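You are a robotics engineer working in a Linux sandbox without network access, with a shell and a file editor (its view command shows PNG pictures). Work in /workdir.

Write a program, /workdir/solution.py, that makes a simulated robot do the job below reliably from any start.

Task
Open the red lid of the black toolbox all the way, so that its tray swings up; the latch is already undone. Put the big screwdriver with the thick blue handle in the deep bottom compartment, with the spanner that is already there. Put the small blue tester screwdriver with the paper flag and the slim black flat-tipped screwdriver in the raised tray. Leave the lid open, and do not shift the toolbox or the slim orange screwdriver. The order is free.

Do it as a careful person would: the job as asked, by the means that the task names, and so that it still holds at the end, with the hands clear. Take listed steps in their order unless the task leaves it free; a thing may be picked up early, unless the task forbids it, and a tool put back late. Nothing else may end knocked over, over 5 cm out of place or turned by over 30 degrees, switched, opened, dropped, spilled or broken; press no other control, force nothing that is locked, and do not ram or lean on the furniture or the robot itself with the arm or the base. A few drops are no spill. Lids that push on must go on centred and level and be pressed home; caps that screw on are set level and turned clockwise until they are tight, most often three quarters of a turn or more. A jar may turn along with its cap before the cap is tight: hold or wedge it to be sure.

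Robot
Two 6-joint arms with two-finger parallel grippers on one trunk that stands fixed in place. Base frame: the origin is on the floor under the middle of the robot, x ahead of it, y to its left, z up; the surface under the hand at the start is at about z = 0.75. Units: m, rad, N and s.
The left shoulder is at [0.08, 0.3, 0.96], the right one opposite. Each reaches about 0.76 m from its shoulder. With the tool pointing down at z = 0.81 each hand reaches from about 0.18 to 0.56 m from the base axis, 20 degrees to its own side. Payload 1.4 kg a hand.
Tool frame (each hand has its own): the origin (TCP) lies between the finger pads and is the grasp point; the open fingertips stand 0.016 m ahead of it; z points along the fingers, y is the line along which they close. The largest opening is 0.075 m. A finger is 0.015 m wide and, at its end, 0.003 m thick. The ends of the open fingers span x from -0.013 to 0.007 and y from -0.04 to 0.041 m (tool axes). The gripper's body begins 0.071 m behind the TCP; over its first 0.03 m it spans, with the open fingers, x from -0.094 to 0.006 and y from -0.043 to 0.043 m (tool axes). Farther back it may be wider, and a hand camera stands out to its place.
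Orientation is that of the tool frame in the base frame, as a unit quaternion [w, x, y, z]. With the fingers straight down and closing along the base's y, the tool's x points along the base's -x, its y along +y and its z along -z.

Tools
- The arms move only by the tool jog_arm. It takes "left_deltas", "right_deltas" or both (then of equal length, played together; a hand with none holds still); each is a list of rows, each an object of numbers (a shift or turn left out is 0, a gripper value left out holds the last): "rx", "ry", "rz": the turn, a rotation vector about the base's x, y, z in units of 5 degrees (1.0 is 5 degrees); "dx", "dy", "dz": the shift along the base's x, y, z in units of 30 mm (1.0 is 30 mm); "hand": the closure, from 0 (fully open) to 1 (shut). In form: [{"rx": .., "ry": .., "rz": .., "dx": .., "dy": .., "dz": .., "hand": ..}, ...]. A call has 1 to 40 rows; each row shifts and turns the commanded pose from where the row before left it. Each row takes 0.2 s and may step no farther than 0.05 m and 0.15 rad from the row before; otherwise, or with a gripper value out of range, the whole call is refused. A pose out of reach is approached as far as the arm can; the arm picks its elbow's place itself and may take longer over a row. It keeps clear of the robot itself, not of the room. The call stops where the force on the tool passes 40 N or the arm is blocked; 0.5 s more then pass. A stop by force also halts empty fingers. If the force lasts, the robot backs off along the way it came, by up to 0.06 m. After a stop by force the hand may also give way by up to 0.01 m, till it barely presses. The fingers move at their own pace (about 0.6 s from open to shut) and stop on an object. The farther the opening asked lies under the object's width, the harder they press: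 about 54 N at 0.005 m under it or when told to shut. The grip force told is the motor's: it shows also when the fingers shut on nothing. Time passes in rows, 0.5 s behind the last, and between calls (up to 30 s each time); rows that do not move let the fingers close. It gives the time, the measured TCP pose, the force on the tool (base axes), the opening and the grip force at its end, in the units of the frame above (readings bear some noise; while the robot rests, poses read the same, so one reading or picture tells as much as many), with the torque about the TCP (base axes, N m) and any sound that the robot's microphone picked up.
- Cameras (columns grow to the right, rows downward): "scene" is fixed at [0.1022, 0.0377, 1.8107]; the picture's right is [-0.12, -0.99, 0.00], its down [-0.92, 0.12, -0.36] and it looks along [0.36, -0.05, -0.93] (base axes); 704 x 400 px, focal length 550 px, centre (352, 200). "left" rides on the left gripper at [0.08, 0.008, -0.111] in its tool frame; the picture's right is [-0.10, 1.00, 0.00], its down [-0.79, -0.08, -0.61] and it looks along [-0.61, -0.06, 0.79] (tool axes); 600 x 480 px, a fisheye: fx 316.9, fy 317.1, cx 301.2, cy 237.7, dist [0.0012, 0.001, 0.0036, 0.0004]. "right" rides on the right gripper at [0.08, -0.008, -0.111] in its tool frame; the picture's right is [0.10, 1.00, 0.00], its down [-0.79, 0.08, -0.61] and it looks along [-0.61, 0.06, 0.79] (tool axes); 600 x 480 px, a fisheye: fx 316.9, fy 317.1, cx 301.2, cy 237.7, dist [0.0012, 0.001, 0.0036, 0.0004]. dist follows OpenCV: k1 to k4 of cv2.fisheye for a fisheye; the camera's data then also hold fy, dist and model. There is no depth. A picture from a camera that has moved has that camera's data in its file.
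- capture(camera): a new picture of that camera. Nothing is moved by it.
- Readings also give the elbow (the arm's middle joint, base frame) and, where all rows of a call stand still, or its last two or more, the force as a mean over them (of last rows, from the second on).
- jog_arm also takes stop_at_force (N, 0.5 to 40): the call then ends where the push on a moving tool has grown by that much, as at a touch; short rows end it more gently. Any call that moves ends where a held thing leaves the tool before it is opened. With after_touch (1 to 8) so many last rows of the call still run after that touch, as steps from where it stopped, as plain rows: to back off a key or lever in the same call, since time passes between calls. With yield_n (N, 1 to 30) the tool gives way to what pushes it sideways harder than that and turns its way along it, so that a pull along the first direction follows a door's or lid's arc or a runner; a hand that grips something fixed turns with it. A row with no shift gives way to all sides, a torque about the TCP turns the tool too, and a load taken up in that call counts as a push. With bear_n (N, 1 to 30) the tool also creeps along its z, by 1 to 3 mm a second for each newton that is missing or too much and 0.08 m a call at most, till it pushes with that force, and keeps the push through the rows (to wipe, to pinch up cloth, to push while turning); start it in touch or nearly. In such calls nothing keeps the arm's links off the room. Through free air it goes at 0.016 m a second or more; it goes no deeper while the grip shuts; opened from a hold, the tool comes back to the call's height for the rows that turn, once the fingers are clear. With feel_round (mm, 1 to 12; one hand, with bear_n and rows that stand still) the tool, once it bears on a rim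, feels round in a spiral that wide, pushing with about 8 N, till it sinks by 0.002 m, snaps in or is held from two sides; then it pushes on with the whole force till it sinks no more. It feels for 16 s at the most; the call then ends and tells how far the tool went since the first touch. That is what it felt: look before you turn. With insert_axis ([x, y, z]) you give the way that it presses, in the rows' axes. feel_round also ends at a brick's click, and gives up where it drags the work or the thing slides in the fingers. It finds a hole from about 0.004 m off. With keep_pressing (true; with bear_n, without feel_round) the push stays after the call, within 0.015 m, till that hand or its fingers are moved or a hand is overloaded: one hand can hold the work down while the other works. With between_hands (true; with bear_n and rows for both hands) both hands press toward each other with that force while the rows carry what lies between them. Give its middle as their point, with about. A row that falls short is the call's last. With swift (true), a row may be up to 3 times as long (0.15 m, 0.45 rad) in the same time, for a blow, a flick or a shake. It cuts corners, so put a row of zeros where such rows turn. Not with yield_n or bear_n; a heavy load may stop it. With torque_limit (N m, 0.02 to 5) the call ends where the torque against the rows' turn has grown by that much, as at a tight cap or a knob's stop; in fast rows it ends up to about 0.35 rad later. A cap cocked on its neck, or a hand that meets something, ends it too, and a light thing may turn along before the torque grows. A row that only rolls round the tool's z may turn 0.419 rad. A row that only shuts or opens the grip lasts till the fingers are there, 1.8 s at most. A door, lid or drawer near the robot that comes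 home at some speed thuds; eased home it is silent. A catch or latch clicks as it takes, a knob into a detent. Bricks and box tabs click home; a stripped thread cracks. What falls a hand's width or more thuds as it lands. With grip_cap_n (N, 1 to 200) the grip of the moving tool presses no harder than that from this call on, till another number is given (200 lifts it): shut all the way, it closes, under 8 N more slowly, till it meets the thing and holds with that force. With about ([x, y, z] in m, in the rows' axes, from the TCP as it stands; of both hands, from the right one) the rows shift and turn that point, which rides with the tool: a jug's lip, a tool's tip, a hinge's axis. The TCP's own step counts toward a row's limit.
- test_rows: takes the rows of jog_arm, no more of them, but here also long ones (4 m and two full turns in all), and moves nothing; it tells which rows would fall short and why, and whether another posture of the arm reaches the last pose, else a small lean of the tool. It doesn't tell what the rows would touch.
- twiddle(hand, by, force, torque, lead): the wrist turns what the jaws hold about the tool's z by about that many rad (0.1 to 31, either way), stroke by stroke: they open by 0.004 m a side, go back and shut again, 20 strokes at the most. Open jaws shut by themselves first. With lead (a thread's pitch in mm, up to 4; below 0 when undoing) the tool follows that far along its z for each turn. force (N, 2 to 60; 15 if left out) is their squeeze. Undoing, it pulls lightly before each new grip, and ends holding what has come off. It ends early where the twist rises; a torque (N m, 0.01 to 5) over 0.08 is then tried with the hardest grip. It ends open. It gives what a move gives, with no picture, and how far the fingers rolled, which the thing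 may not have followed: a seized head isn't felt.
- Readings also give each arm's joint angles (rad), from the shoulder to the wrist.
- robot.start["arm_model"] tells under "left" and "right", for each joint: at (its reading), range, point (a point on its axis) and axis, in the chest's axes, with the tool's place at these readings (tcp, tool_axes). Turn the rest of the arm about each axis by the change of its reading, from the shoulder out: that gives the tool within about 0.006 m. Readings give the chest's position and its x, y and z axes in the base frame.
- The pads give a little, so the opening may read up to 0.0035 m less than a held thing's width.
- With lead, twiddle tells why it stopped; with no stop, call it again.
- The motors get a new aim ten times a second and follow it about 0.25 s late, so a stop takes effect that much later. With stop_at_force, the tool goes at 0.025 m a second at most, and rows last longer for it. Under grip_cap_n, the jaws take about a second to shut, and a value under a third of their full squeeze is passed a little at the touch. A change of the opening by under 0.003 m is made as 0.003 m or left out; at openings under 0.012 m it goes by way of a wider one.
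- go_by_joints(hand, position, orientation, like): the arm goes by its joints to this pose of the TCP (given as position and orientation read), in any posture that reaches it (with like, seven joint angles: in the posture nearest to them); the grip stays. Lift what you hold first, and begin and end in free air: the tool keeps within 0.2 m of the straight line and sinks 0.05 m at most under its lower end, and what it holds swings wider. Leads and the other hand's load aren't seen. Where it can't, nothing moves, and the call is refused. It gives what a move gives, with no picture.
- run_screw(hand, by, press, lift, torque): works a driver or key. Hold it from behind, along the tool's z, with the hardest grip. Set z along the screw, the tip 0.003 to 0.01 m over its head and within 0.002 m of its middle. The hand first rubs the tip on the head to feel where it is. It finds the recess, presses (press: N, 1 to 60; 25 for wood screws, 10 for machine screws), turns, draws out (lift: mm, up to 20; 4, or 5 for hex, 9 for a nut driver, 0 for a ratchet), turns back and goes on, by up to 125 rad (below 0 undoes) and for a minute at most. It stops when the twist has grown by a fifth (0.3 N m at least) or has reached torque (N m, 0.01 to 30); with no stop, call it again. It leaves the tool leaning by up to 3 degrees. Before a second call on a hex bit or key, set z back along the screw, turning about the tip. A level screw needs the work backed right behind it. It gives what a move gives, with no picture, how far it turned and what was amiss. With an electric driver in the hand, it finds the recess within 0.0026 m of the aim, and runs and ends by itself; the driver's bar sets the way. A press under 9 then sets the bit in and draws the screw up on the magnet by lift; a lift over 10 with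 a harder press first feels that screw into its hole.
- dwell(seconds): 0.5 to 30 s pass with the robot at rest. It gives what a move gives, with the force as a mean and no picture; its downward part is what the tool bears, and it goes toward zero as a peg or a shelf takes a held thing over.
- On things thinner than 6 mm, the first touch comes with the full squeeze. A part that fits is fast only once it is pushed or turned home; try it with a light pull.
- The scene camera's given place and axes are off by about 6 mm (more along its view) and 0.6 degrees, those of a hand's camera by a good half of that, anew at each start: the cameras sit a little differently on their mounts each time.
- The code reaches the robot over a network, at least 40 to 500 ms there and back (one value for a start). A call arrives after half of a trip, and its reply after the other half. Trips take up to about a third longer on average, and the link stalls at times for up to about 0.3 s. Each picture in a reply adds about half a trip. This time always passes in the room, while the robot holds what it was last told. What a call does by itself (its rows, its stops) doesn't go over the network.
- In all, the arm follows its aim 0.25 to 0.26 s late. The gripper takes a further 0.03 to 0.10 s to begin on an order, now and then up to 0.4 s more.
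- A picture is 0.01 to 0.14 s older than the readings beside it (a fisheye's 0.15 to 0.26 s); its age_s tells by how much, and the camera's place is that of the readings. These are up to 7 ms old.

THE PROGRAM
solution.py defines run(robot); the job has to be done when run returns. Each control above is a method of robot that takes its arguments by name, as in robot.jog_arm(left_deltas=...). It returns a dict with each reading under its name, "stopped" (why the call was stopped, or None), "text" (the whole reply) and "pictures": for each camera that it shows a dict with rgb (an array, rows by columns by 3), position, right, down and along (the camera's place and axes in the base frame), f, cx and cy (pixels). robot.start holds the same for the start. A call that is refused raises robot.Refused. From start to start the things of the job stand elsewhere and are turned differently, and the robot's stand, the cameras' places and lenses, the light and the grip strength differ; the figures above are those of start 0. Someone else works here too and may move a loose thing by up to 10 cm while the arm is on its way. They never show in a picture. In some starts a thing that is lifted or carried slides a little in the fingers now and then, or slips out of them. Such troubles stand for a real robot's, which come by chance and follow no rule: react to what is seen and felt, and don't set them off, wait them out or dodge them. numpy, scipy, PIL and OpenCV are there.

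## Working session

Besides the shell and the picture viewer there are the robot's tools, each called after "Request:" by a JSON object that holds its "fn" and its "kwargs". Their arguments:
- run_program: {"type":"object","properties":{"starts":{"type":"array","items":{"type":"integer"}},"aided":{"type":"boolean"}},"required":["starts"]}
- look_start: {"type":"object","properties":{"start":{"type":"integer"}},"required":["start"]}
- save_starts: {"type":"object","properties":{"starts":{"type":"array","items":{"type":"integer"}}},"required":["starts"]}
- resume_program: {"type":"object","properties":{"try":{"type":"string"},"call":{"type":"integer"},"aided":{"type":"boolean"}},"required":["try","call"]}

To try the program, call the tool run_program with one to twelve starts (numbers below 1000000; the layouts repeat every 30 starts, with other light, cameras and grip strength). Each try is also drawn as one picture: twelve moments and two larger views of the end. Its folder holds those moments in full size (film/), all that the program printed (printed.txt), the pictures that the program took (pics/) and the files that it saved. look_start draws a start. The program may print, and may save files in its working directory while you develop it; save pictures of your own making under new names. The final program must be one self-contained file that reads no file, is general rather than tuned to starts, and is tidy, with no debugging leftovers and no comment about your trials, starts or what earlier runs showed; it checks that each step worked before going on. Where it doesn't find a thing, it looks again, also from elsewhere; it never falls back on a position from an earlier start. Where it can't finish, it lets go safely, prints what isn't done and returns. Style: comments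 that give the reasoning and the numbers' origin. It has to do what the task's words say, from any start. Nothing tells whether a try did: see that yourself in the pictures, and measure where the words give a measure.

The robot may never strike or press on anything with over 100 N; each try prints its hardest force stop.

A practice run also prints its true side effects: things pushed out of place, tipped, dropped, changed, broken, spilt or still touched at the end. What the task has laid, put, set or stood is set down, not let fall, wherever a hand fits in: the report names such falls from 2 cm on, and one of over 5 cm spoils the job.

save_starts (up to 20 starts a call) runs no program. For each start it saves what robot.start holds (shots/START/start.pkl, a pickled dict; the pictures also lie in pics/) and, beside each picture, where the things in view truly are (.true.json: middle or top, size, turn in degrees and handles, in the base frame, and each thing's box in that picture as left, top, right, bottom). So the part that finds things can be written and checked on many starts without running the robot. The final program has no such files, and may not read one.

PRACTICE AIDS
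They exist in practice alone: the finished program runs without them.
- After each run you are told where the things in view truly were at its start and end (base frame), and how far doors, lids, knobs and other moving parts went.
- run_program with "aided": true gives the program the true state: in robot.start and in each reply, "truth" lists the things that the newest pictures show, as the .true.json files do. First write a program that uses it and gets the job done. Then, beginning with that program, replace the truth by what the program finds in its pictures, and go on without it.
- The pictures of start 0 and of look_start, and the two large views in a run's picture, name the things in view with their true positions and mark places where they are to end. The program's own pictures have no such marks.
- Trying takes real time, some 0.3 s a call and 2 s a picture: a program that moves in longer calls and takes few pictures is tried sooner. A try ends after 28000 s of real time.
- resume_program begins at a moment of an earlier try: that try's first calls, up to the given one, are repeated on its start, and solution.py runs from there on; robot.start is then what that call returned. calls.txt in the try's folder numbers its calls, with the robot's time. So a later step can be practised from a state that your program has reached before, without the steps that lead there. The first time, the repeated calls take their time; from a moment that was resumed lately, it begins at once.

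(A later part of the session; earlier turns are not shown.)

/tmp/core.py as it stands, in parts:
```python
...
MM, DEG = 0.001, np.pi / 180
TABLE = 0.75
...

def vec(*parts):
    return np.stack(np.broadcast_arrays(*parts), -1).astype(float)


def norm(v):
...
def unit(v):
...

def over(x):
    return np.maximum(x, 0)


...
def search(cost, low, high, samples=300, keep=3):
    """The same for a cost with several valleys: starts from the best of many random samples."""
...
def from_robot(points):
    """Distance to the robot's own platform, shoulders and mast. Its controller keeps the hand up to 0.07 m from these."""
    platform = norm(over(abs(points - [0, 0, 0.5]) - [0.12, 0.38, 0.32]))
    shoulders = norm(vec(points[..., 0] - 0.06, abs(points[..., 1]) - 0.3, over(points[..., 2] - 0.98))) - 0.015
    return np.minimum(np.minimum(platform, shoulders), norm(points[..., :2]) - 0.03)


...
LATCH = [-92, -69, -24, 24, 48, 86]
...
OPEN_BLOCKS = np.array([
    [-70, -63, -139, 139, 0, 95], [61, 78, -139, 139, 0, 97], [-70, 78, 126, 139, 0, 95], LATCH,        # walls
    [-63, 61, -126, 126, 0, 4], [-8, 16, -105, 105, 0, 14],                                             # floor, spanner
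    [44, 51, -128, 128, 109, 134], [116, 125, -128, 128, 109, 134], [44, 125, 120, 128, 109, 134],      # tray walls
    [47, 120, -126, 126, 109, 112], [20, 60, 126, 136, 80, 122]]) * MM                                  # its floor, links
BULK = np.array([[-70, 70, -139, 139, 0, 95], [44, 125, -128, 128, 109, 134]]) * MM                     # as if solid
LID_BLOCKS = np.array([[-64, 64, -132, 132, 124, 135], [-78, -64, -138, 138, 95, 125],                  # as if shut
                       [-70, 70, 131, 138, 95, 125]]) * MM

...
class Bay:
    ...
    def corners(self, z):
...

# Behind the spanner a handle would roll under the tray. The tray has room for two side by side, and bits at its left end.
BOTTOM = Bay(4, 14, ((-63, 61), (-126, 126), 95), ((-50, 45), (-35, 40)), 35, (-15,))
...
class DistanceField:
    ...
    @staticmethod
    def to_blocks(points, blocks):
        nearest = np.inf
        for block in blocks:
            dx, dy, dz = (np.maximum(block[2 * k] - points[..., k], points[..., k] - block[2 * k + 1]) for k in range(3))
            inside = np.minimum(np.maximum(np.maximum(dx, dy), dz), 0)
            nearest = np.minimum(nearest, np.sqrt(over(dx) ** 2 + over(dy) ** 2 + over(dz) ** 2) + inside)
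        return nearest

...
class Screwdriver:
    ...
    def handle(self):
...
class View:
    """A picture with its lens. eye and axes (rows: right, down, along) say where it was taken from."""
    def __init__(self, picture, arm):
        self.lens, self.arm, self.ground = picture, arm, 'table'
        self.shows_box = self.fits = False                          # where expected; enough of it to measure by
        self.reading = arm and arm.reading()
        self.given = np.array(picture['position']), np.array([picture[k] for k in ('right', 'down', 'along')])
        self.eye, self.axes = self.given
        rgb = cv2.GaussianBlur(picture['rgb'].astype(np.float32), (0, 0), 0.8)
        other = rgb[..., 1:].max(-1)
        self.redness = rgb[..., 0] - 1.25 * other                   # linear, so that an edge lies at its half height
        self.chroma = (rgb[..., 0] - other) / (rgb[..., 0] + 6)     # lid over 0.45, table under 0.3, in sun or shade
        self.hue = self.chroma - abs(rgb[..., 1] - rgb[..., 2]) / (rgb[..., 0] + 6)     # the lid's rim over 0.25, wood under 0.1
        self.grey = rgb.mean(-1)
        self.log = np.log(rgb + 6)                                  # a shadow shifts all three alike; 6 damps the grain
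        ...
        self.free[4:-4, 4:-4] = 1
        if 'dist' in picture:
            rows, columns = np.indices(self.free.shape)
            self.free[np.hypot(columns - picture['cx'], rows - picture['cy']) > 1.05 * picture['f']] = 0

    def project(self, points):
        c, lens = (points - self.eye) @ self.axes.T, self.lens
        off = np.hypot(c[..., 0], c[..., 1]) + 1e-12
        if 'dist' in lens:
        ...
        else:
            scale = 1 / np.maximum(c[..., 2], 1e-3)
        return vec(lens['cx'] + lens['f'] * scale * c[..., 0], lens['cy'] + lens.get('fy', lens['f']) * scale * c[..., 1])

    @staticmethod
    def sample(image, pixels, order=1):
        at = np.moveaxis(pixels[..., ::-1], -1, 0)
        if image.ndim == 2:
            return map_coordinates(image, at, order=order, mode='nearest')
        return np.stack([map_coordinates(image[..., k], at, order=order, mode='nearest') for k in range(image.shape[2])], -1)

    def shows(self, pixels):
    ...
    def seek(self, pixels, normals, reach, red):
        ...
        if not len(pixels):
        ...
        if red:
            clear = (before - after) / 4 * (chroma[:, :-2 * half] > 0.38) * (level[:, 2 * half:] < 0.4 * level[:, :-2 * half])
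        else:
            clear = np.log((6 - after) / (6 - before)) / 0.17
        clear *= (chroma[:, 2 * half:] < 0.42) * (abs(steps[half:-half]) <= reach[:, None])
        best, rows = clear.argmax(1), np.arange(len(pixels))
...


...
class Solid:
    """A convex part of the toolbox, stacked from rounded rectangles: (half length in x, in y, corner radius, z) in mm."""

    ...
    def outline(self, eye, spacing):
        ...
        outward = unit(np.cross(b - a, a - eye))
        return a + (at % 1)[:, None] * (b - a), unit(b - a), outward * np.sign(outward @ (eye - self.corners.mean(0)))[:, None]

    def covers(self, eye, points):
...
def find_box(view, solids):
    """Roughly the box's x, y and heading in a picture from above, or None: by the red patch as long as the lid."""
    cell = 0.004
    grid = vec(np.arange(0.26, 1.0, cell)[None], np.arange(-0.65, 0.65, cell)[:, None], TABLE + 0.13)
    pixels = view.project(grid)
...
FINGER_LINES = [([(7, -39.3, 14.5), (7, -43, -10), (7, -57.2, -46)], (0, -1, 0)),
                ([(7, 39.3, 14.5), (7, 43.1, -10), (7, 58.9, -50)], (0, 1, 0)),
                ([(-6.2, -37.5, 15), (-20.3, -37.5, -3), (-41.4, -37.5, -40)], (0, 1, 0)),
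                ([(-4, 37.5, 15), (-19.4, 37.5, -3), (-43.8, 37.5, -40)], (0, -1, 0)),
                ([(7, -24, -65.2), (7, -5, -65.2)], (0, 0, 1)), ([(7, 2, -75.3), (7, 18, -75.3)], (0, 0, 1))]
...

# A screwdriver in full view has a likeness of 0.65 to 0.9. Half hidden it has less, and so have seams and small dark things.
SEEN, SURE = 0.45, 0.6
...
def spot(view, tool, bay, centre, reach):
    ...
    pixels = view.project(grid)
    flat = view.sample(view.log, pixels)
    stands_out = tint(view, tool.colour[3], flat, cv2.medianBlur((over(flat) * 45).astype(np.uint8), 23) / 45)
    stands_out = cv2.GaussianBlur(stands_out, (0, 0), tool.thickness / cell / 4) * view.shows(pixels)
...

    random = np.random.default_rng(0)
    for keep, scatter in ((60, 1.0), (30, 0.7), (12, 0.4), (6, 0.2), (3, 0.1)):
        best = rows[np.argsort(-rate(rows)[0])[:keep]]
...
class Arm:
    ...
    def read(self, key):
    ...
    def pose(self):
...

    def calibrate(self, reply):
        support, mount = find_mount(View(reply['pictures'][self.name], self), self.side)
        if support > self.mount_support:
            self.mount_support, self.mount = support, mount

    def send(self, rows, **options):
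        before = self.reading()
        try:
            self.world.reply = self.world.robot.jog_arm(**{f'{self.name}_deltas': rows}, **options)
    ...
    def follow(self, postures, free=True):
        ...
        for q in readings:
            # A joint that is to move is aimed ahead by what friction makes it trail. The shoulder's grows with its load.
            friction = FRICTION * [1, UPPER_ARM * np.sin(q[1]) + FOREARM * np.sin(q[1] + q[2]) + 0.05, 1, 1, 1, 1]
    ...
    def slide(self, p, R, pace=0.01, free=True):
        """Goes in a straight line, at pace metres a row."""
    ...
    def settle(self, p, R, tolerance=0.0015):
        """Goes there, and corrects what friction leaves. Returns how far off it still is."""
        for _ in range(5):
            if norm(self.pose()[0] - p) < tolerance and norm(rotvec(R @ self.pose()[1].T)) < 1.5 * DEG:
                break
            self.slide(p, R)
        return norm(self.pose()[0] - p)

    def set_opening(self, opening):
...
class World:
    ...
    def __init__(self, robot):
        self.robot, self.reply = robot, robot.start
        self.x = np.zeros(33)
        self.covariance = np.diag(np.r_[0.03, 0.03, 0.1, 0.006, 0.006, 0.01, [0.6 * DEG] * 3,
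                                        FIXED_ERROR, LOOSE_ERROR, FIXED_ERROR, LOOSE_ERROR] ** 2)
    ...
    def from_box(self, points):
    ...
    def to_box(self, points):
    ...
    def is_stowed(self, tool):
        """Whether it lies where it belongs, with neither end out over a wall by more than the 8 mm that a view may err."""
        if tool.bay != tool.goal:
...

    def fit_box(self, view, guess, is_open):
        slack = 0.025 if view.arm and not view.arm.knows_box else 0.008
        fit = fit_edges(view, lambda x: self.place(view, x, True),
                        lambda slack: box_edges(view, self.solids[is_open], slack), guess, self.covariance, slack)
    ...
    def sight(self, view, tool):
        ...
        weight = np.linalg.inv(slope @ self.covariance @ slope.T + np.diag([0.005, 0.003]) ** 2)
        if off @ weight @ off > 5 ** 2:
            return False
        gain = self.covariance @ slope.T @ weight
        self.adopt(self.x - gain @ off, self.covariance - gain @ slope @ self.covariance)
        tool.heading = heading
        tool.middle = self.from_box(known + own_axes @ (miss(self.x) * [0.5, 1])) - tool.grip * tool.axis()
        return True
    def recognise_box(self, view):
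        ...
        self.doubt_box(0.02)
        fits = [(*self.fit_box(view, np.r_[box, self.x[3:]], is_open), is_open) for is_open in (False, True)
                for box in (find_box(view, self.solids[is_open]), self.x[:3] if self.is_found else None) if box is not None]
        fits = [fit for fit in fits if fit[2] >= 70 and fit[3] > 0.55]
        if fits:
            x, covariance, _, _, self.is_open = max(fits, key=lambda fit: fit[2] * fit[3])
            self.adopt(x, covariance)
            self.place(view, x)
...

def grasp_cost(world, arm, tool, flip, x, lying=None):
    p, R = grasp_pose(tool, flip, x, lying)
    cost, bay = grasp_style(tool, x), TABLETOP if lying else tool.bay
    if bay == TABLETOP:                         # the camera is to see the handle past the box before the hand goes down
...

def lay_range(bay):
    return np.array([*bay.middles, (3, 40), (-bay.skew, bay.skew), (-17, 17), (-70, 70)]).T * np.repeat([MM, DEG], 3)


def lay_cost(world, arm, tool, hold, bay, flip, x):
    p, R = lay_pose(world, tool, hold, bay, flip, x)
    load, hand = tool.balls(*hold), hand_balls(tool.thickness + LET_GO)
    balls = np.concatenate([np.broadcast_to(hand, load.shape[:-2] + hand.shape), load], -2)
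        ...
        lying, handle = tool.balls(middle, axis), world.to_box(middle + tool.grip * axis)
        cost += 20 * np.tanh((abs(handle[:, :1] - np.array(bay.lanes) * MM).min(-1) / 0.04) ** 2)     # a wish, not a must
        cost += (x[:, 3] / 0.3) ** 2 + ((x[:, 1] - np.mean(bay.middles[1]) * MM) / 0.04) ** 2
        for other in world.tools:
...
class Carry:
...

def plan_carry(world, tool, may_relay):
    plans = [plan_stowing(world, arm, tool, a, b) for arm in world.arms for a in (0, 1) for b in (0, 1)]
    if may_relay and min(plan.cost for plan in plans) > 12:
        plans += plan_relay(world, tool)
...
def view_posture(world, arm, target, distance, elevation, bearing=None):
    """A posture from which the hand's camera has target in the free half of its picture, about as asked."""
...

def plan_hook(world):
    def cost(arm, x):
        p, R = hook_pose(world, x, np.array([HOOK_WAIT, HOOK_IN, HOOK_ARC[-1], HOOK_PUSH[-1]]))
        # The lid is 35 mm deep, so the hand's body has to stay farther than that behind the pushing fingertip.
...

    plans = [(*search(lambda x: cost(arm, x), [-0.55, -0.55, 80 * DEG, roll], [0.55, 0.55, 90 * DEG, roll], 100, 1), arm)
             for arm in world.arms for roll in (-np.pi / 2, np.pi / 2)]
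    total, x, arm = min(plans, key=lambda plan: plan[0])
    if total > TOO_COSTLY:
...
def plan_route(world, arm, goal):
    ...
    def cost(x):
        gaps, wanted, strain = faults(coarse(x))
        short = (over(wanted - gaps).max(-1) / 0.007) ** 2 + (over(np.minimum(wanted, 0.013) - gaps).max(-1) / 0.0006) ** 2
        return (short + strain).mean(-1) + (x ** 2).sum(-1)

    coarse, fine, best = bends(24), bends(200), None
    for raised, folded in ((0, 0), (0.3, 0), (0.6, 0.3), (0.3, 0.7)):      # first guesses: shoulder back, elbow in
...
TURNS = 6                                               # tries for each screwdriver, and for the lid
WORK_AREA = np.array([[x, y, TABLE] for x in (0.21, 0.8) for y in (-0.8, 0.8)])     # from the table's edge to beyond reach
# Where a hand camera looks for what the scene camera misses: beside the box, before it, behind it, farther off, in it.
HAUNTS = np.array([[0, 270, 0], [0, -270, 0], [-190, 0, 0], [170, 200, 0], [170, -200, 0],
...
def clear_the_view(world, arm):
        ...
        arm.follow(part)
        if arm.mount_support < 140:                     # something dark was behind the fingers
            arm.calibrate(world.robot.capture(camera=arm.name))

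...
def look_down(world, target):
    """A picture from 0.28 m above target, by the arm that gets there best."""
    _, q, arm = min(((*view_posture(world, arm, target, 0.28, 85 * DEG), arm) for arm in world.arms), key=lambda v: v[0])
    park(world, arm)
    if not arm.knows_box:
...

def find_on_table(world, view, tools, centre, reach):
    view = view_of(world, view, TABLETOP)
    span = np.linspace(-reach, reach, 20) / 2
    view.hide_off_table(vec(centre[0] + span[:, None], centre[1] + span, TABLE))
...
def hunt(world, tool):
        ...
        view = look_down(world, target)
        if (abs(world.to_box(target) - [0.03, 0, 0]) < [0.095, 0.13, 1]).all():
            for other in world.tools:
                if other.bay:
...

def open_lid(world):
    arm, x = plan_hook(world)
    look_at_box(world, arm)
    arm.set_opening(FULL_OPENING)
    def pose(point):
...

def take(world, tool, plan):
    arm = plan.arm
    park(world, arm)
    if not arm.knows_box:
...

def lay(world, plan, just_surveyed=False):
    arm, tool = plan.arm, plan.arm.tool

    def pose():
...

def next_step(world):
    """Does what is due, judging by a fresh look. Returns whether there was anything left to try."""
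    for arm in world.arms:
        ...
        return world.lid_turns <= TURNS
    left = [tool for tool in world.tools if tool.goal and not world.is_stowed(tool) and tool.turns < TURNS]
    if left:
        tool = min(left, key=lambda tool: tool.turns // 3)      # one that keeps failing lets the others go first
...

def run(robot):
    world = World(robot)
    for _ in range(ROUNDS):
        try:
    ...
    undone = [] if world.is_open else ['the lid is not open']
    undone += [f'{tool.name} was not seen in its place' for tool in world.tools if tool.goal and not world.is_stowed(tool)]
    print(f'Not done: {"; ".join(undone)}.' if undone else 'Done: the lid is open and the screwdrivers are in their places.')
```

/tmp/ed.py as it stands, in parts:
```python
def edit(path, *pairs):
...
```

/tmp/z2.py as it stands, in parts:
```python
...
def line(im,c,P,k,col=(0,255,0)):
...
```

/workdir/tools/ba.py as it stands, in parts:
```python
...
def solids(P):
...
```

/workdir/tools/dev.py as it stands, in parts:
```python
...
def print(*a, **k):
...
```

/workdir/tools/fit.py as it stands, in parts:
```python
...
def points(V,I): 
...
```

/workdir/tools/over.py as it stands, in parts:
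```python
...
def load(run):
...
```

```bash
cd /workdir; cp -r src /tmp/src_v4; cat > /tmp/e9.py <<'EOF'
exec(open('/tmp/ed.py').read())
edit('src/a_geometry.py',
('''"""Distance to the robot's own platform, shoulders and mast. Its controller keeps the hand up to 0.07 m from these."""''',
 '''"""Distance to the robot's platform, shoulders and mast. Its controller keeps the hand up to 0.07 m from these."""'''),
("""    [-70, -63, -139, 139, 0, 95], [61, 78, -139, 139, 0, 97], [-70, 78, 126, 139, 0, 95], LATCH,        # walls
    [-63, 61, -126, 126, 0, 4], [-8, 16, -105, 105, 0, 14],                                             # floor, spanner
    [44, 51, -128, 128, 109, 134], [116, 125, -128, 128, 109, 134], [44, 125, 120, 128, 109, 134],      # tray walls
    [47, 120, -126, 126, 109, 112], [20, 60, 126, 136, 80, 122]]) * MM                                  # its floor, links
BULK = np.array([[-70, 70, -139, 139, 0, 95], [44, 125, -128, 128, 109, 134]]) * MM                     # as if solid
LID_BLOCKS = np.array([[-64, 64, -132, 132, 124, 135], [-78, -64, -138, 138, 95, 125],                  # as if shut
""","""    [-70, -63, -139, 139, 0, 95], [61, 78, -139, 139, 0, 97], [-70, 78, 126, 139, 0, 95], LATCH,    # walls
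    [-63, 61, -126, 126, 0, 4], [-8, 16, -105, 105, 0, 14],                                         # floor, spanner
    [44, 51, -128, 128, 109, 134], [116, 125, -128, 128, 109, 134], [44, 125, 120, 128, 109, 134],  # tray walls
    [47, 120, -126, 126, 109, 112], [20, 60, 126, 136, 80, 122]]) * MM                              # its floor, links
BULK = np.array([[-70, 70, -139, 139, 0, 95], [44, 125, -128, 128, 109, 134]]) * MM                 # both as if solid
LID_BLOCKS = np.array([[-64, 64, -132, 132, 124, 135], [-78, -64, -138, 138, 95, 125],              # as if shut
"""),
("# Behind the spanner a handle would roll under the tray. The tray has room for two side by side, and bits at its left end.",
 "# Behind the spanner a handle would roll under the tray. The tray takes two side by side, and has bits at its left end.\n"
 "# The table counts as a bay too: a screwdriver can be set down on it to be taken anew, or by the other hand."),
("""    def to_blocks(points, blocks):
        nearest = np.inf
        for block in blocks:
            dx, dy, dz = (np.maximum(block[2 * k] - points[..., k], points[..., k] - block[2 * k + 1]) for k in range(3))
""","""    def to_blocks(points, blocks):
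        \"\"\"The distance to the nearest of these blocks; inside one it is negative.\"\"\"
        nearest = np.inf
        for block in blocks.reshape(-1, 3, 2):
            dx, dy, dz = (np.maximum(low - points[..., k], points[..., k] - high)
                          for k, (low, high) in enumerate(block))
"""),
("""def vec(*parts):
""","""def vec(*parts):
    \"\"\"Joins components, single or stacked, into vectors.\"\"\"
"""),
("""def over(x):
""","""def over(x):
    \"\"\"The part of x that lies above zero.\"\"\"
"""))
edit('src/b_vision.py',
("""        self.hue = self.chroma - abs(rgb[..., 1] - rgb[..., 2]) / (rgb[..., 0] + 6)     # the lid's rim over 0.25, wood under 0.1
""","""        yellow = abs(rgb[..., 1] - rgb[..., 2]) / (rgb[..., 0] + 6)
        self.hue = self.chroma - yellow                             # the lid's rim over 0.25, any wood under 0.1
"""),
("""        if 'dist' in picture:
            rows""","""        if 'dist' in picture:                                       # a fisheye's picture fades out at 60 degrees
            rows"""),
("""    def project(self, points):
""","""    def project(self, points):
        \"\"\"The pixels of these points, by OpenCV's fisheye model for a hand camera and as a pinhole's otherwise.\"\"\"
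"""),
("""        return vec(lens['cx'] + lens['f'] * scale * c[..., 0], lens['cy'] + lens.get('fy', lens['f']) * scale * c[..., 1])
""","""        return [lens['cx'], lens['cy']] + scale[..., None] * c[..., :2] * [lens['f'], lens.get('fy', lens['f'])]
"""),
("""        at = np.moveaxis(pixels[..., ::-1], -1, 0)
        if image.ndim == 2:
            return map_coordinates(image, at, order=order, mode='nearest')
        return np.stack([map_coordinates(image[..., k], at, order=order, mode='nearest') for k in range(image.shape[2])], -1)
""","""        if image.ndim == 3:
            return np.stack([View.sample(channel, pixels, order) for channel in np.moveaxis(image, -1, 0)], -1)
        return map_coordinates(image, np.moveaxis(pixels[..., ::-1], -1, 0), order=order, mode='nearest')
"""),
("""        if red:
            clear = (before - after) / 4 * (chroma[:, :-2 * half] > 0.38) * (level[:, 2 * half:] < 0.4 * level[:, :-2 * half])
        else:
""","""        if red:                                 # clear from 4 grey levels on, if the redness falls by over half
            falls = level[:, 2 * half:] < 0.4 * level[:, :-2 * half]
            clear = (before - after) / 4 * (chroma[:, :-2 * half] > 0.38) * falls
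        else:                                   # clear from a fifth more light on, which is above the grain
"""),
('''"""A convex part of the toolbox, stacked from rounded rectangles: (half length in x, in y, corner radius, z) in mm."""''',
 '''"""A convex part of the toolbox, stacked from rounded rectangles: (half size in x, in y, corner radius, z) in mm."""'''),
("""        return a + (at % 1)[:, None] * (b - a), unit(b - a), outward * np.sign(outward @ (eye - self.corners.mean(0)))[:, None]
""","""        outward *= np.sign(outward @ (eye - self.corners.mean(0)))[:, None]
        return a + (at % 1)[:, None] * (b - a), unit(b - a), outward
"""),
("# A screwdriver in full view has a likeness of 0.65 to 0.9. Half hidden it has less, and so have seams and small dark things.",
 "# A screwdriver in full view has a likeness of 0.65 to 0.9. Half hidden it has less, as have seams and dark specks."),
("""    cell = 0.004
    grid = vec(np.arange(0.26""","""    cell = 0.004                                # of a map at the lid's height; the lid is 0.28 m long
    grid = vec(np.arange(0.26"""),
("""    random = np.random.default_rng(0)
    for keep""","""    random = np.random.default_rng(0)           # ever fewer of the best are kept, and tried again ever closer by
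    for keep"""),
("""    flat = view.sample(view.log, pixels)
""","""    flat = view.sample(view.log, pixels)        # a map of the floor; seeds are where the handle's colour stands out
"""))
edit('src/c_robot.py',
("            # A joint that is to move is aimed ahead by what friction makes it trail. The shoulder's grows with its load.",
 "            # A joint that is to move is aimed ahead by what friction makes it trail; the shoulder's grows with load."),
('''"""Whether it lies where it belongs, with neither end out over a wall by more than the 8 mm that a view may err."""''',
 '''"""Whether it lies where it belongs, with neither end out over a wall by more than a view may err: 8 mm."""'''),
("""        fits = [(*self.fit_box(view, np.r_[box, self.x[3:]], is_open), is_open) for is_open in (False, True)
                for box in (find_box(view, self.solids[is_open]), self.x[:3] if self.is_found else None) if box is not None]
        fits = [fit for fit in fits if fit[2] >= 70 and fit[3] > 0.55]
        if fits:
            x, covariance, _, _, self.is_open = max(fits, key=lambda fit: fit[2] * fit[3])
""","""        fits = []
        for is_open in (False, True):
            for box in (find_box(view, self.solids[is_open]), self.x[:3] if self.is_found else None):
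                if box is not None:
                    x, covariance, good, share = self.fit_box(view, np.r_[box, self.x[3:]], is_open)
                    if good >= 70 and share > 0.55:
                        fits.append((good * share, x, covariance, is_open))
        if fits:
            _, x, covariance, self.is_open = max(fits, key=lambda fit: fit[0])
"""),
("""    def send(self, rows, **options):
""","""    def send(self, rows, **options):
        \"\"\"One call of jog_arm. After a stop the robot's commanded pose is the measured one.\"\"\"
"""),
("""    def calibrate(self, reply):
""","""    def calibrate(self, reply):
        \"\"\"Measures the camera's mount in this reply's picture, and keeps the best-founded result.\"\"\"
"""),
("""        \"\"\"Goes there, and corrects what friction leaves. Returns how far off it still is.\"\"\"
""","""        \"\"\"Goes there, and corrects what friction leaves.\"\"\"
"""),
("""            self.slide(p, R)
        return norm(self.pose()[0] - p)
""","""            self.slide(p, R)
"""),
("""        self.x = np.zeros(33)
""","""        self.x = np.zeros(33)                           # the cameras' spreads are those of the data sheet
"""),
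("""    def fit_box(self, view, guess, is_open):
""","""    def fit_box(self, view, guess, is_open):
        \"\"\"An arm that has not yet seen the box may be 25 mm off; any other view is good to 8 mm.\"\"\"
"""),
("""        if off @ weight @ off > 5 ** 2:
""","""        if off @ weight @ off > 5 ** 2:         # five times what the errors explain: it has been moved
"""),
("""        tool.heading = heading
        tool.middle = self.from_box(known""","""        tool.heading = heading                  # this view places it well across the handle, but poorly along it
        tool.middle = self.from_box(known"""))
edit('src/d_plan.py',
("""def grasp_cost(world, arm, tool, flip, x, lying=None):
""","""def grasp_cost(world, arm, tool, flip, x, lying=None):
    \"\"\"Judges the grasp and its stand-off. 16 mm of room cover the errors of an arm that sees little of the box.\"\"\"
"""),
("""def lay_range(bay):
""","""def lay_range(bay):
    \"\"\"The bounds of x. Only where the hand fits in no deeper is the gap more than some 12 mm.\"\"\"
"""),
("""def lay_cost(world, arm, tool, hold, bay, flip, x):
""","""def lay_cost(world, arm, tool, hold, bay, flip, x):
    \"\"\"Judges a place to lay it. With the box in full view the arm is good to 5 mm, so 11 mm of room are enough.\"\"\"
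"""),
("""        cost += 20 * np.tanh((abs(handle[:, :1] - np.array(bay.lanes) * MM).min(-1) / 0.04) ** 2)     # a wish, not a must
""","""        off_lane = abs(handle[:, :1] - np.array(bay.lanes) * MM).min(-1)
        cost += 20 * np.tanh((off_lane / 0.04) ** 2)    # bounded, since it is only a wish
"""),
("""def plan_carry(world, tool, may_relay):
""","""def plan_carry(world, tool, may_relay):
    \"\"\"The best of all direct ways. A detour costs about 12 with its extra grasp, so only then is one looked for.\"\"\"
"""),
("""def plan_hook(world):
    def cost""","""def plan_hook(world):
    \"\"\"The arm and the hand's angles with which the lid is opened best.\"\"\"
    def cost"""),
("""    plans = [(*search(lambda x: cost(arm, x), [-0.55, -0.55, 80 * DEG, roll], [0.55, 0.55, 90 * DEG, roll], 100, 1), arm)
             for arm in world.arms for roll in (-np.pi / 2, np.pi / 2)]
""","""    low, high = [-0.55, -0.55, 80 * DEG], [0.55, 0.55, 90 * DEG]
    plans = [(*search(lambda x: cost(arm, x), [*low, roll], [*high, roll], 100, 1), arm)
             for arm in world.arms for roll in (-np.pi / 2, np.pi / 2)]
"""),
("""        short = (over(wanted - gaps).max(-1) / 0.007) ** 2 + (over(np.minimum(wanted, 0.013) - gaps).max(-1) / 0.0006) ** 2
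        return (short + strain).mean(-1) + (x ** 2).sum(-1)
""","""        short = (over(wanted - gaps).max(-1) / 0.007) ** 2
        tight = (over(np.minimum(wanted, 0.013) - gaps).max(-1) / 0.0006) ** 2      # a moving arm strays by 9 mm
        return (short + tight + strain).mean(-1) + (x ** 2).sum(-1)
"""))
edit('src/e_job.py',
("""WORK_AREA = np.array([[x, y, TABLE] for x in (0.21, 0.8) for y in (-0.8, 0.8)])     # from the table's edge to beyond reach
""","""# The table from its near edge to beyond the hands' reach.
WORK_AREA = np.array([[x, y, TABLE] for x in (0.21, 0.8) for y in (-0.8, 0.8)])
"""),
("""    _, q, arm = min(((*view_posture(world, arm, target, 0.28, 85 * DEG), arm) for arm in world.arms), key=lambda v: v[0])
""","""    ways = [(*view_posture(world, arm, target, 0.28, 85 * DEG), arm) for arm in world.arms]
    _, q, arm = min(ways, key=lambda way: way[0])
"""),
("""def find_on_table(world, view, tools, centre, reach):
""","""def find_on_table(world, view, tools, centre, reach):
    \"\"\"Places those of the tools that lie within reach of centre. Returns the view of the bare table round them.\"\"\"
"""),
("""def open_lid(world):
""","""def open_lid(world):
    \"\"\"Closes in on the catch with a look at each stop, since the fingertip has to hit it within 4 mm.\"\"\"
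"""),
("""def take(world, tool, plan):
""","""def take(world, tool, plan):
    \"\"\"Goes to the screwdriver, makes sure that it is still there, grips it and lifts it.\"\"\"
"""),
("""def lay(world, plan, just_surveyed=False):
""","""def lay(world, plan, just_surveyed=False):
    \"\"\"Carries what the hand holds to its place, lets go of it there and backs off.\"\"\"
"""),
("""        if (abs(world.to_box(target) - [0.03, 0, 0]) < [0.095, 0.13, 1]).all():
""","""        if (abs(world.to_box(target) - [0.03, 0, 0]) < [0.095, 0.13, 1]).all():     # over the box or its tray
"""),
("""        if arm.mount_support < 140:                     # something dark was behind the fingers
""","""        if arm.mount_support < 140:                     # of some 150 points: something dark was behind the fingers
"""),
("""    left = [tool for tool in world.tools if tool.goal and not world.is_stowed(tool) and tool.turns < TURNS]
""","""    left = [tool for tool in unstowed(world) if tool.turns < TURNS]
"""),
("""def next_step(world):
""","""def unstowed(world):
    return [tool for tool in world.tools if tool.goal and not world.is_stowed(tool)]


def next_step(world):
"""),
("""def run(robot):
""","""def run(robot):
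    \"\"\"Each round begins with both arms parked and a look from above, which also checks the round before it.\"\"\"
"""),
("""    undone += [f'{tool.name} was not seen in its place' for tool in world.tools if tool.goal and not world.is_stowed(tool)]
    print(f'Not done: {"; ".join(undone)}.' if undone else 'Done: the lid is open and the screwdrivers are in their places.')
""","""    undone += [f'{tool.name} was not seen in its place' for tool in unstowed(world)]
    if undone:
        print(f'Not done: {"; ".join(undone)}.')
    else:
        print('Done: the lid is open and the screwdrivers are in their places.')
"""))
EOF
python /tmp/e9.py; awk 'length>120{print FILENAME":"FNR":"$0}' src/*.py; tools/build.sh; grep -h 'mount' runs/028*/log.txt | awk '{print $(NF-5),$(NF-4),$(NF-3)}' | head -0; grep -ho 'support [0-9]*' runs/02[5-9]*/log.txt | awk '{print $2}' | sort -n | tr '\n' ' '; python - <<'EOF'
exec(open('/tmp/core.py').read())
print(sum(int(norm(b-a)/2) for line,_ in FINGER_LINES for a,b in zip(np.array(line),np.array(line[1:]))))
EOF
```

```text
56 70 73 73 73 99 102 108 109 109 110 118 121 122 124 124 124 125 126 126 126 127 127 127 128 129 130 130 130 131 132 132 132 133 134 135 135 135 135 135 136 137 137 138 138 138 138 139 139 139 140 140 140 141 141 141 142 142 142 142 142 143 143 143 143 143 143 143 143 143 143 143 143 143 144 144 144 144 144 144 144 144 144 144 144 144 144 144 144 144 144 144 144 144 144 144 144 144 144 144 144 145 145 145 145 145 145 145 145 145 145 145 146 146 146
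```

```bash
cd /workdir && wc -l solution.py && python3 -c "import ast;ast.parse(open('solution.py').read())" && cat solution.py | head -400
```

```text
1584 solution.py
"""Opens the toolbox and stows three screwdrivers in it.

The arms' readings are off by millimetres and degrees, and the box is so light that a finger drags it. So the box
itself serves as the calibration target: every picture of it refines one estimate of the box's place and of the arms'
and cameras' errors. Grasps, places and paths are then planned against a model of the box and the hands.

Lengths are in metres and angles in radians, except in tables that are marked as mm.
"""
from contextlib import suppress
from copy import copy
from dataclasses import dataclass
from itertools import product

import cv2
import numpy as np
from scipy.interpolate import BSpline
from scipy.ndimage import map_coordinates
from scipy.optimize import minimize
from scipy.spatial import ConvexHull
from scipy.spatial.transform import Rotation

MM, DEG = 0.001, np.pi / 180
TABLE = 0.75
UP = np.array([0.0, 0.0, 1.0])


class Setback(Exception):
    """A step did not work out; the job goes on with a fresh look."""


# ---------------------------------------------------------------------------------------------------------- geometry
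# These helpers take single values or stacks of them alike.

def turn(axis, angle):
    """Rotation about the x (0), y (1) or z (2) axis."""
    i, j = (axis + 1) % 3, (axis + 2) % 3
    R = np.zeros(np.shape(angle) + (3, 3))
    R[..., axis, axis] = 1
    R[..., i, i] = R[..., j, j] = np.cos(angle)
    R[..., j, i] = np.sin(angle)
    R[..., i, j] = -np.sin(angle)
    return R


def spin(vector):
    return Rotation.from_rotvec(vector).as_matrix()


def rotvec(R):
    return Rotation.from_matrix(R).as_rotvec()


def apply(R, v):
    return (R @ np.asarray(v)[..., None])[..., 0]


def vec(*parts):
    """Joins components, single or stacked, into vectors."""
    return np.stack(np.broadcast_arrays(*parts), -1).astype(float)


def norm(v):
    return np.sqrt((v * v).sum(-1))


def unit(v):
    return v / (norm(v)[..., None] + 1e-12)


def over(x):
    """The part of x that lies above zero."""
    return np.maximum(x, 0)


def from_segment(point, a, b):
    share = np.clip(((point - a) * (b - a)).sum(-1) / (norm(b - a) ** 2 + 1e-12), 0, 1)
    return norm(a + share[..., None] * (b - a) - point)


def lowest(cost, low, high, starts, rounds=40):
    """Minimises a cost that takes a stack of parameter rows, from each start. Returns (cost, parameters)."""
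    low, span = np.asarray(low, float), np.asarray(high, float) - low
    probe = np.vstack([np.zeros(len(low)), 1e-4 * np.eye(len(low))])

    def with_slope(u):
        c = cost(low + (u + probe) * span)
        return c[0], (c[1:] - c[0]) / 1e-4

    fits = [minimize(with_slope, np.clip((s - low) / (span + 1e-12), 0, 1), jac=True, method='L-BFGS-B',
                     bounds=[(0, 1)] * len(low), options={'maxiter': rounds, 'maxfun': 2 * rounds, 'ftol': 1e-4})
            for s in starts]
    best = min(fits, key=lambda fit: fit.fun)
    return best.fun, low + best.x * span


def search(cost, low, high, samples=300, keep=3):
    """The same for a cost with several valleys: starts from the best of many random samples."""
    rows = np.random.default_rng(0).uniform(low, high, (samples, len(low)))
    return lowest(cost, low, high, rows[np.argsort(cost(rows))[:keep]])


# -------------------------------------------------------------------------------------------------------- kinematics
# Link lengths and ranges are those of robot.start["arm_model"]. The joints are: swing about the vertical, shoulder
# pitch, elbow (0 is straight), wrist pitch, wrist yaw and tool roll.

SIDES = {'left': 1, 'right': -1}
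UPPER_ARM, FOREARM, NECK, KINK = 0.264, 0.2522, 0.074, 0.2402
WRIST = np.array([-0.0443, 0, -0.167])          # where the last two axes cross, in the tool frame
DOWN = np.diag([-1.0, 1.0, -1.0])               # the tool pointing straight down
JOINT_HIGH = np.array([2.0, 2.059, 2.81, 1.536, 1.45, 2.059])
JOINT_LOW = np.array([-2.0, -1.536, 0.0, -1.536, -1.45, -2.059])


def shoulder(side):
    return np.array([0.06, 0.3 * side, 0.96])


def forward(side, q):
    """Tool position and orientation for joint angles, and the places of elbow, wrist pitch and wrist."""
    a = q[..., 1]
    b = a + q[..., 2]
    c = b + KINK + q[..., 3]
    out = 0.02 + np.cumsum(vec(UPPER_ARM * np.sin(a), FOREARM * np.sin(b), NECK * np.sin(c)), -1)
    up = np.cumsum(vec(UPPER_ARM * np.cos(a), FOREARM * np.cos(b), NECK * np.cos(c)), -1)
    links = shoulder(side) + vec(out * np.cos(q[..., :1]), out * np.sin(q[..., :1]), up)
    R = turn(2, q[..., 0]) @ turn(1, c - np.pi) @ turn(0, q[..., 4]) @ turn(2, q[..., 5]) @ DOWN
    return links[..., 2, :] - R @ WRIST, R, links


def inverse(side, p, R):
    """Joint angles for a tool pose. Out of reach the elbow angle comes out negative, the more so the farther."""
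    w = p + R @ WRIST - shoulder(side)
    swing = np.arctan2(w[..., 1], w[..., 0])
    M = turn(2, -swing) @ R @ DOWN
    c = np.pi + np.arctan2(M[..., 0, 2], M[..., 2, 2])
    x = np.hypot(w[..., 0], w[..., 1]) - 0.02 - NECK * np.sin(c)
    z = w[..., 2] - NECK * np.cos(c)
    cos = (x * x + z * z - UPPER_ARM ** 2 - FOREARM ** 2) / (2 * UPPER_ARM * FOREARM)
    elbow = np.arccos(np.clip(cos, -1, 1))
    a = np.arctan2(x, z) - np.arctan2(FOREARM * np.sin(elbow), UPPER_ARM + FOREARM * np.cos(elbow))
    return vec(swing, a, elbow - np.sqrt(2 * over(cos - 1)), c - a - elbow - KINK,
               -np.arcsin(np.clip(M[..., 1, 2], -1, 1)), np.arctan2(M[..., 1, 0], M[..., 1, 1]))


def spare(q):
    """How far each joint is from its limit. For the elbow this is the reach that is left, 0.1 for each 13 mm."""
    room = np.minimum(q - JOINT_LOW, JOINT_HIGH - q)
    room[..., 2] = np.minimum(0.5 * q[..., 2] * abs(q[..., 2]), JOINT_HIGH[2] - q[..., 2])
    return room


def from_robot(points):
    """Distance to the robot's platform, shoulders and mast. Its controller keeps the hand up to 0.07 m from these."""
    platform = norm(over(abs(points - [0, 0, 0.5]) - [0.12, 0.38, 0.32]))
    shoulders = norm(vec(points[..., 0] - 0.06, abs(points[..., 1]) - 0.3, over(points[..., 2] - 0.98))) - 0.015
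    return np.minimum(np.minimum(platform, shoulders), norm(points[..., :2]) - 0.03)


def attitude(heading, pitch=0.0, lean=0.0):
    """The tool over a rod that lies along heading: pitched along the rod, and leaning about it."""
    return turn(2, heading) @ turn(0, lean) @ turn(1, -np.asarray(pitch)) @ DOWN


# ------------------------------------------------------------------------------------------------------------ shapes
# The hand, in mm in the tool frame. The body is as the robot's data sheet gives it. The fingers are wedges, measured
# in the hand cameras' pictures; each row is a section: its z, its far edge in x (the near one is at 7), its thickness.

FULL_OPENING = 0.075
FINGER = np.array([[14.5, -5, 3], [5, -13, 4], [-5, -21, 5], [-16, -28, 8], [-28, -36, 13], [-40, -43, 18],
                   [-52, -52, 22], [-65, -60, 22]]) * MM
TIP_CORNERS = np.array([[7, 0, 14.5], [-5, 0, 14.5]]) * MM
BODY_BALLS = np.array(
    [[x, y, -84, 16] for x in (-80, -56, -32, -8) for y in (-29, -10, 10, 29)]
    + [[x, y, z, 0] for x in (-94, -61, -27, 6) for y in (-43, 43) for z in (-68, -100)]
    + [[-44, 0, -125, 36], [88, 0, -121, 22]]                           # roll motor and camera
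    + [[x, 0, -125, 11] for x in (0, 20, 40, 60)]) * MM                 # the camera's stalk
CAMERA = np.array([88, 0, -121]) * MM
OUTER_BALLS = np.array([[x, y, z, 0] for x in (-94, 6) for y in (-43, 43) for z in (-68, -100)]
                       + [[88, 0, -121, 22], [0, 0, 0, 25], [-44, 0, -167, 15]]) * MM     # camera, fingers, wrist
LINK_RADIUS = 0.045


def hand_balls(opening):
    """Rows of (x, y, z, radius) that cover a hand; the fingers come first."""
    fingers = [[x, s * (opening / 2 + thick - MM), z, MM]
               for z, far, thick in FINGER for x in np.linspace(far, 7 * MM, 3) for s in (1, -1)]
    return np.vstack([fingers, BODY_BALLS])


def hand_parts(opening):
    """Corners of the convex parts that the hand's own camera sees: the two fingers and the body."""
    fingers = [[[x, s * (opening / 2 + y), z] for z, far, thick in FINGER for x in (far, 7 * MM) for y in (0, thick)]
               for s in (1, -1)]
    body = [[x, y, z] for x in (-0.094, 0.008) for y in (-0.06, 0.06) for z in (-0.063, -0.15)]
    return [np.array(part) for part in (*fingers, body)]


FINGER_BALLS = 6 * len(FINGER)

# The toolbox, in mm, measured by fitting pictures taken from several sides. Its frame stands on the table under the
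# middle of the shut lid, with x toward the hinge. Blocks are (x0, x1, y0, y1, z0, z1) and mirrored in y.
HINGE = np.array([75, 0, 95]) * MM
LID_RADIUS = 0.145                              # from the hinge to the lid's front face; the catch stands out 8 mm more
LID_OPEN = 120 * DEG
LATCH = [-92, -69, -24, 24, 48, 86]
SHUT_BLOCKS = np.array([[-70, 78, -139, 139, 0, 135], [-78, -70, -17, 17, 95, 103], LATCH]) * MM
OPEN_BLOCKS = np.array([
    [-70, -63, -139, 139, 0, 95], [61, 78, -139, 139, 0, 97], [-70, 78, 126, 139, 0, 95], LATCH,    # walls
    [-63, 61, -126, 126, 0, 4], [-8, 16, -105, 105, 0, 14],                                         # floor, spanner
    [44, 51, -128, 128, 109, 134], [116, 125, -128, 128, 109, 134], [44, 125, 120, 128, 109, 134],  # tray walls
    [47, 120, -126, 126, 109, 112], [20, 60, 126, 136, 80, 122]]) * MM                              # its floor, links
BULK = np.array([[-70, 70, -139, 139, 0, 95], [44, 125, -128, 128, 109, 134]]) * MM                 # both as if solid
LID_BLOCKS = np.array([[-64, 64, -132, 132, 124, 135], [-78, -64, -138, 138, 95, 125],              # as if shut
                       [-70, 70, 131, 138, 95, 125]]) * MM


@dataclass(frozen=True)
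class Bay:
    """A place where screwdrivers lie, in mm in the box frame."""
    floor: float
    clutter: float                              # how high what lies on the floor anyway reaches
    walls: tuple                                # their x and y ranges and their top
    middles: tuple                              # the x and y ranges in which a screwdriver's middle is laid
    skew: float                                 # the most that it is laid askew, in degrees
    lanes: tuple                                # the x at which a handle lies best

    def corners(self, z):
        return np.array([[x, y, z] for x in self.walls[0] for y in self.walls[1]]) * MM


# Behind the spanner a handle would roll under the tray. The tray takes two side by side, and has bits at its left end.
# The table counts as a bay too: a screwdriver can be set down on it to be taken anew, or by the other hand.
BOTTOM = Bay(4, 14, ((-63, 61), (-126, 126), 95), ((-50, 45), (-35, 40)), 35, (-15,))
TRAY = Bay(112, 112, ((47, 120), (-122, 122), 134), ((60, 106), (-40, 5)), 8, (73, 94))
TABLETOP = Bay(0, 0, (), ((-220, 50), (-350, 350)), 180, ())


class DistanceField:
    """Signed distance to the toolbox, shut or open, tabulated every 2.5 mm out to 80 mm from it."""
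    CELL, CORNER, CELLS = 0.0025, np.array([-0.175, 0.0, 0.0]), (182, 89, 128)

    def __init__(self, is_open):
        grid = self.CORNER + self.CELL * np.moveaxis(np.indices(self.CELLS), 0, -1)
        self.table = self.to_blocks(grid, OPEN_BLOCKS if is_open else SHUT_BLOCKS)
        if is_open:
            self.table = np.minimum(self.table, self.to_blocks(HINGE + (grid - HINGE) @ turn(1, LID_OPEN), LID_BLOCKS))

    @staticmethod
    def to_blocks(points, blocks):
        """The distance to the nearest of these blocks; inside one it is negative."""
        nearest = np.inf
        for block in blocks.reshape(-1, 3, 2):
            dx, dy, dz = (np.maximum(low - points[..., k], points[..., k] - high)
                          for k, (low, high) in enumerate(block))
            inside = np.minimum(np.maximum(np.maximum(dx, dy), dz), 0)
            nearest = np.minimum(nearest, np.sqrt(over(dx) ** 2 + over(dy) ** 2 + over(dz) ** 2) + inside)
        return nearest

    def __call__(self, points):
        cells = (vec(points[..., 0], abs(points[..., 1]), points[..., 2]) - self.CORNER) / self.CELL
        return map_coordinates(self.table, np.moveaxis(cells, -1, 0), order=1, mode='nearest')


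class Screwdriver:
    """A screwdriver's shape and, once it has been seen, its place: a bay, its middle and its tip's heading."""

    def __init__(self, name, goal, grip, sections):
        """sections: (from, to, radius, colour) in mm along its axis; grip: where on the axis it is taken."""
        self.name, self.goal, self.grip = name, goal, grip * MM
        stations = [(s, radius, colour) for a, b, radius, colour in sections for s in np.arange(a + 4, b, 8.0)]
        self.along = np.array([s[0] for s in stations]) * MM
        self.radius = np.array([s[1] for s in stations]) * MM
        self.colour = np.array([s[2] for s in stations])
        self.thickness = 2 * self.radius.max()
        self.bay = self.middle = self.heading = None
        self.left_at = None                     # where it last left a hand
        self.score = 0.0                        # its likeness there
        self.turns = self.tries = 0             # how often it was gone for: in all, and since it was last held

    def axis(self):
        return turn(2, self.heading)[:, 0]

    def handle(self):
        return self.middle + self.grip * self.axis()

    def ends(self):
        return self.middle + self.along[[0, -1], None] * self.axis()

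    def balls(self, middle, axis):
        """Rows of (x, y, z, radius) that cover it when it lies so."""
        points = middle[..., None, :] + self.along[::2, None] * axis[..., None, :]
        return np.concatenate([points, np.broadcast_to(self.radius[::2, None], points.shape[:-1] + (1,))], -1)

    def distance(self, points):
        offset = points - self.middle
        along = np.clip(offset @ self.axis(), self.along[0], self.along[-1])
        return norm(offset - along[..., None] * self.axis()) - np.interp(along, self.along, self.radius)


def screwdrivers():
    """Measured in pictures from above. They are taken by the handle, as near their balance point as it is thick."""
    return [
        Screwdriver('the big blue screwdriver', BOTTOM, -38,
                    [(-79, -31, 12.5, 'blue'), (-31, -15, 11, 'blue'), (-15, 9, 9, 'blue'), (9, 79, 2.3, 'metal')]),
        Screwdriver('the slim black screwdriver', TRAY, -26, [(-67, 3, 5.2, 'black'), (3, 67, 1.7, 'metal')]),
        Screwdriver('the blue tester', TRAY, -34,
                    [(-68, -60, 6.5, 'orange'), (-58, -18, 7, 'blue'), (-18, 6, 4.5, 'blue'), (20, 52, 3, 'blue'),
                     (52, 68, 1.3, 'metal')]),
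        Screwdriver('the orange screwdriver', None, -26, [(-68, 2, 5.2, 'orange'), (2, 68, 1.7, 'metal')])]


# ------------------------------------------------------------------------------------------------------------ vision

class View:
    """A picture with its lens. eye and axes (rows: right, down, along) say where it was taken from."""

    def __init__(self, picture, arm):
        self.lens, self.arm, self.ground = picture, arm, 'table'
        self.shows_box = self.fits = False                          # where expected; enough of it to measure by
        self.reading = arm and arm.reading()
        self.given = np.array(picture['position']), np.array([picture[k] for k in ('right', 'down', 'along')])
        self.eye, self.axes = self.given
        rgb = cv2.GaussianBlur(picture['rgb'].astype(np.float32), (0, 0), 0.8)
        other = rgb[..., 1:].max(-1)
        self.redness = rgb[..., 0] - 1.25 * other                   # linear, so that an edge lies at its half height
        self.chroma = (rgb[..., 0] - other) / (rgb[..., 0] + 6)     # lid over 0.45, table under 0.3, in sun or shade
        yellow = abs(rgb[..., 1] - rgb[..., 2]) / (rgb[..., 0] + 6)
        self.hue = self.chroma - yellow                             # the lid's rim over 0.25, any wood under 0.1
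        self.grey = rgb.mean(-1)
        self.log = np.log(rgb + 6)                                  # a shadow shifts all three alike; 6 damps the grain
        self.free = np.zeros(self.grey.shape, np.uint8)             # where neither the robot nor the frame is
        self.free[4:-4, 4:-4] = 1
        if 'dist' in picture:                                       # a fisheye's picture fades out at 60 degrees
            rows, columns = np.indices(self.free.shape)
            self.free[np.hypot(columns - picture['cx'], rows - picture['cy']) > 1.05 * picture['f']] = 0

    def project(self, points):
        """The pixels of these points, by OpenCV's fisheye model for a hand camera and as a pinhole's otherwise."""
        c, lens = (points - self.eye) @ self.axes.T, self.lens
        off = np.hypot(c[..., 0], c[..., 1]) + 1e-12
        if 'dist' in lens:
            angle = np.arctan2(off, c[..., 2])
            scale = angle * np.polyval([*lens['dist'][::-1], 1], angle ** 2) / off
        else:
            scale = 1 / np.maximum(c[..., 2], 1e-3)
        return [lens['cx'], lens['cy']] + scale[..., None] * c[..., :2] * [lens['f'], lens.get('fy', lens['f'])]

    @staticmethod
    def sample(image, pixels, order=1):
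        if image.ndim == 3:
            return np.stack([View.sample(channel, pixels, order) for channel in np.moveaxis(image, -1, 0)], -1)
        return map_coordinates(image, np.moveaxis(pixels[..., ::-1], -1, 0), order=order, mode='nearest')

    def shows(self, pixels):
        return self.sample(self.free, pixels, 0) > 0

    def silhouette(self, corners, pad):
        """A mask of the convex hull of these points, with pad pixels round it."""
        steps = np.linspace(0, 1, 5)[:, None, None, None]
        pixels = self.project(corners[:, None] + steps * (corners - corners[:, None])).reshape(-1, 2)
        hull = cv2.convexHull(np.clip(pixels, -3000, 3000).astype(np.int32))
        return cv2.polylines(cv2.fillConvexPoly(0 * self.free, hull, 1), [hull], True, 1, 2 * pad + 1)

    def hide(self, corners, pad):
        self.free = self.free & (1 - self.silhouette(corners, pad))

    def through(self, corners, pad):
        """The part of the view that is seen through the hull of these points."""
        part = copy(self)
        part.free = self.free & self.silhouette(corners, pad)
        return part

    def since(self, earlier):
        """What has changed since an earlier view from the same place, by more than grain or a pixel's shift explain."""
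        change, brush = copy(self), np.ones((3, 3), np.uint8)
        change.log = abs(self.log - np.clip(self.log, cv2.erode(earlier.log, brush), cv2.dilate(earlier.log, brush)))
        change.free, change.ground = self.free & earlier.free, 'change'
        return change

    def hide_off_table(self, points):
        """Hides what has another hue than most of these points, by over 0.14, unless it is narrower than 40 mm."""
        hue, pixels = cv2.blur(self.log[..., ::2] - self.log[..., 1:2], (5, 5)), self.project(points)
        if self.shows(pixels).any():
            table = (norm(hue - np.median(self.sample(hue, pixels)[self.shows(pixels)], 0)) < 0.14) | (self.free == 0)
            table = cv2.morphologyEx(table.astype(np.uint8), cv2.MORPH_OPEN, np.ones((5, 5), np.uint8))
            size = int(0.04 * self.lens['f'] / (self.eye[2] - TABLE)) | 1
            round_brush = cv2.getStructuringElement(cv2.MORPH_ELLIPSE, (size, size))
            self.free = self.free & cv2.morphologyEx(table, cv2.MORPH_CLOSE, round_brush)

    def hide_tool(self, tool):
        self.hide(tool.ends(), int(0.6 * tool.thickness * self.lens['f'] / norm(tool.middle - self.eye)) + 1)

    def normals(self, points, tangents, outward):
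        """Pixels of points on an outline, and its outward normals there."""
        pixels = self.project(points)
        t = unit(self.project(points + 1e-4 * tangents) - pixels)
        n = vec(t[:, 1], -t[:, 0])
        return pixels, n * np.sign((n * (self.project(points + 1e-4 * outward) - pixels)).sum(-1))[:, None]

    def span(self, points, slack):
```

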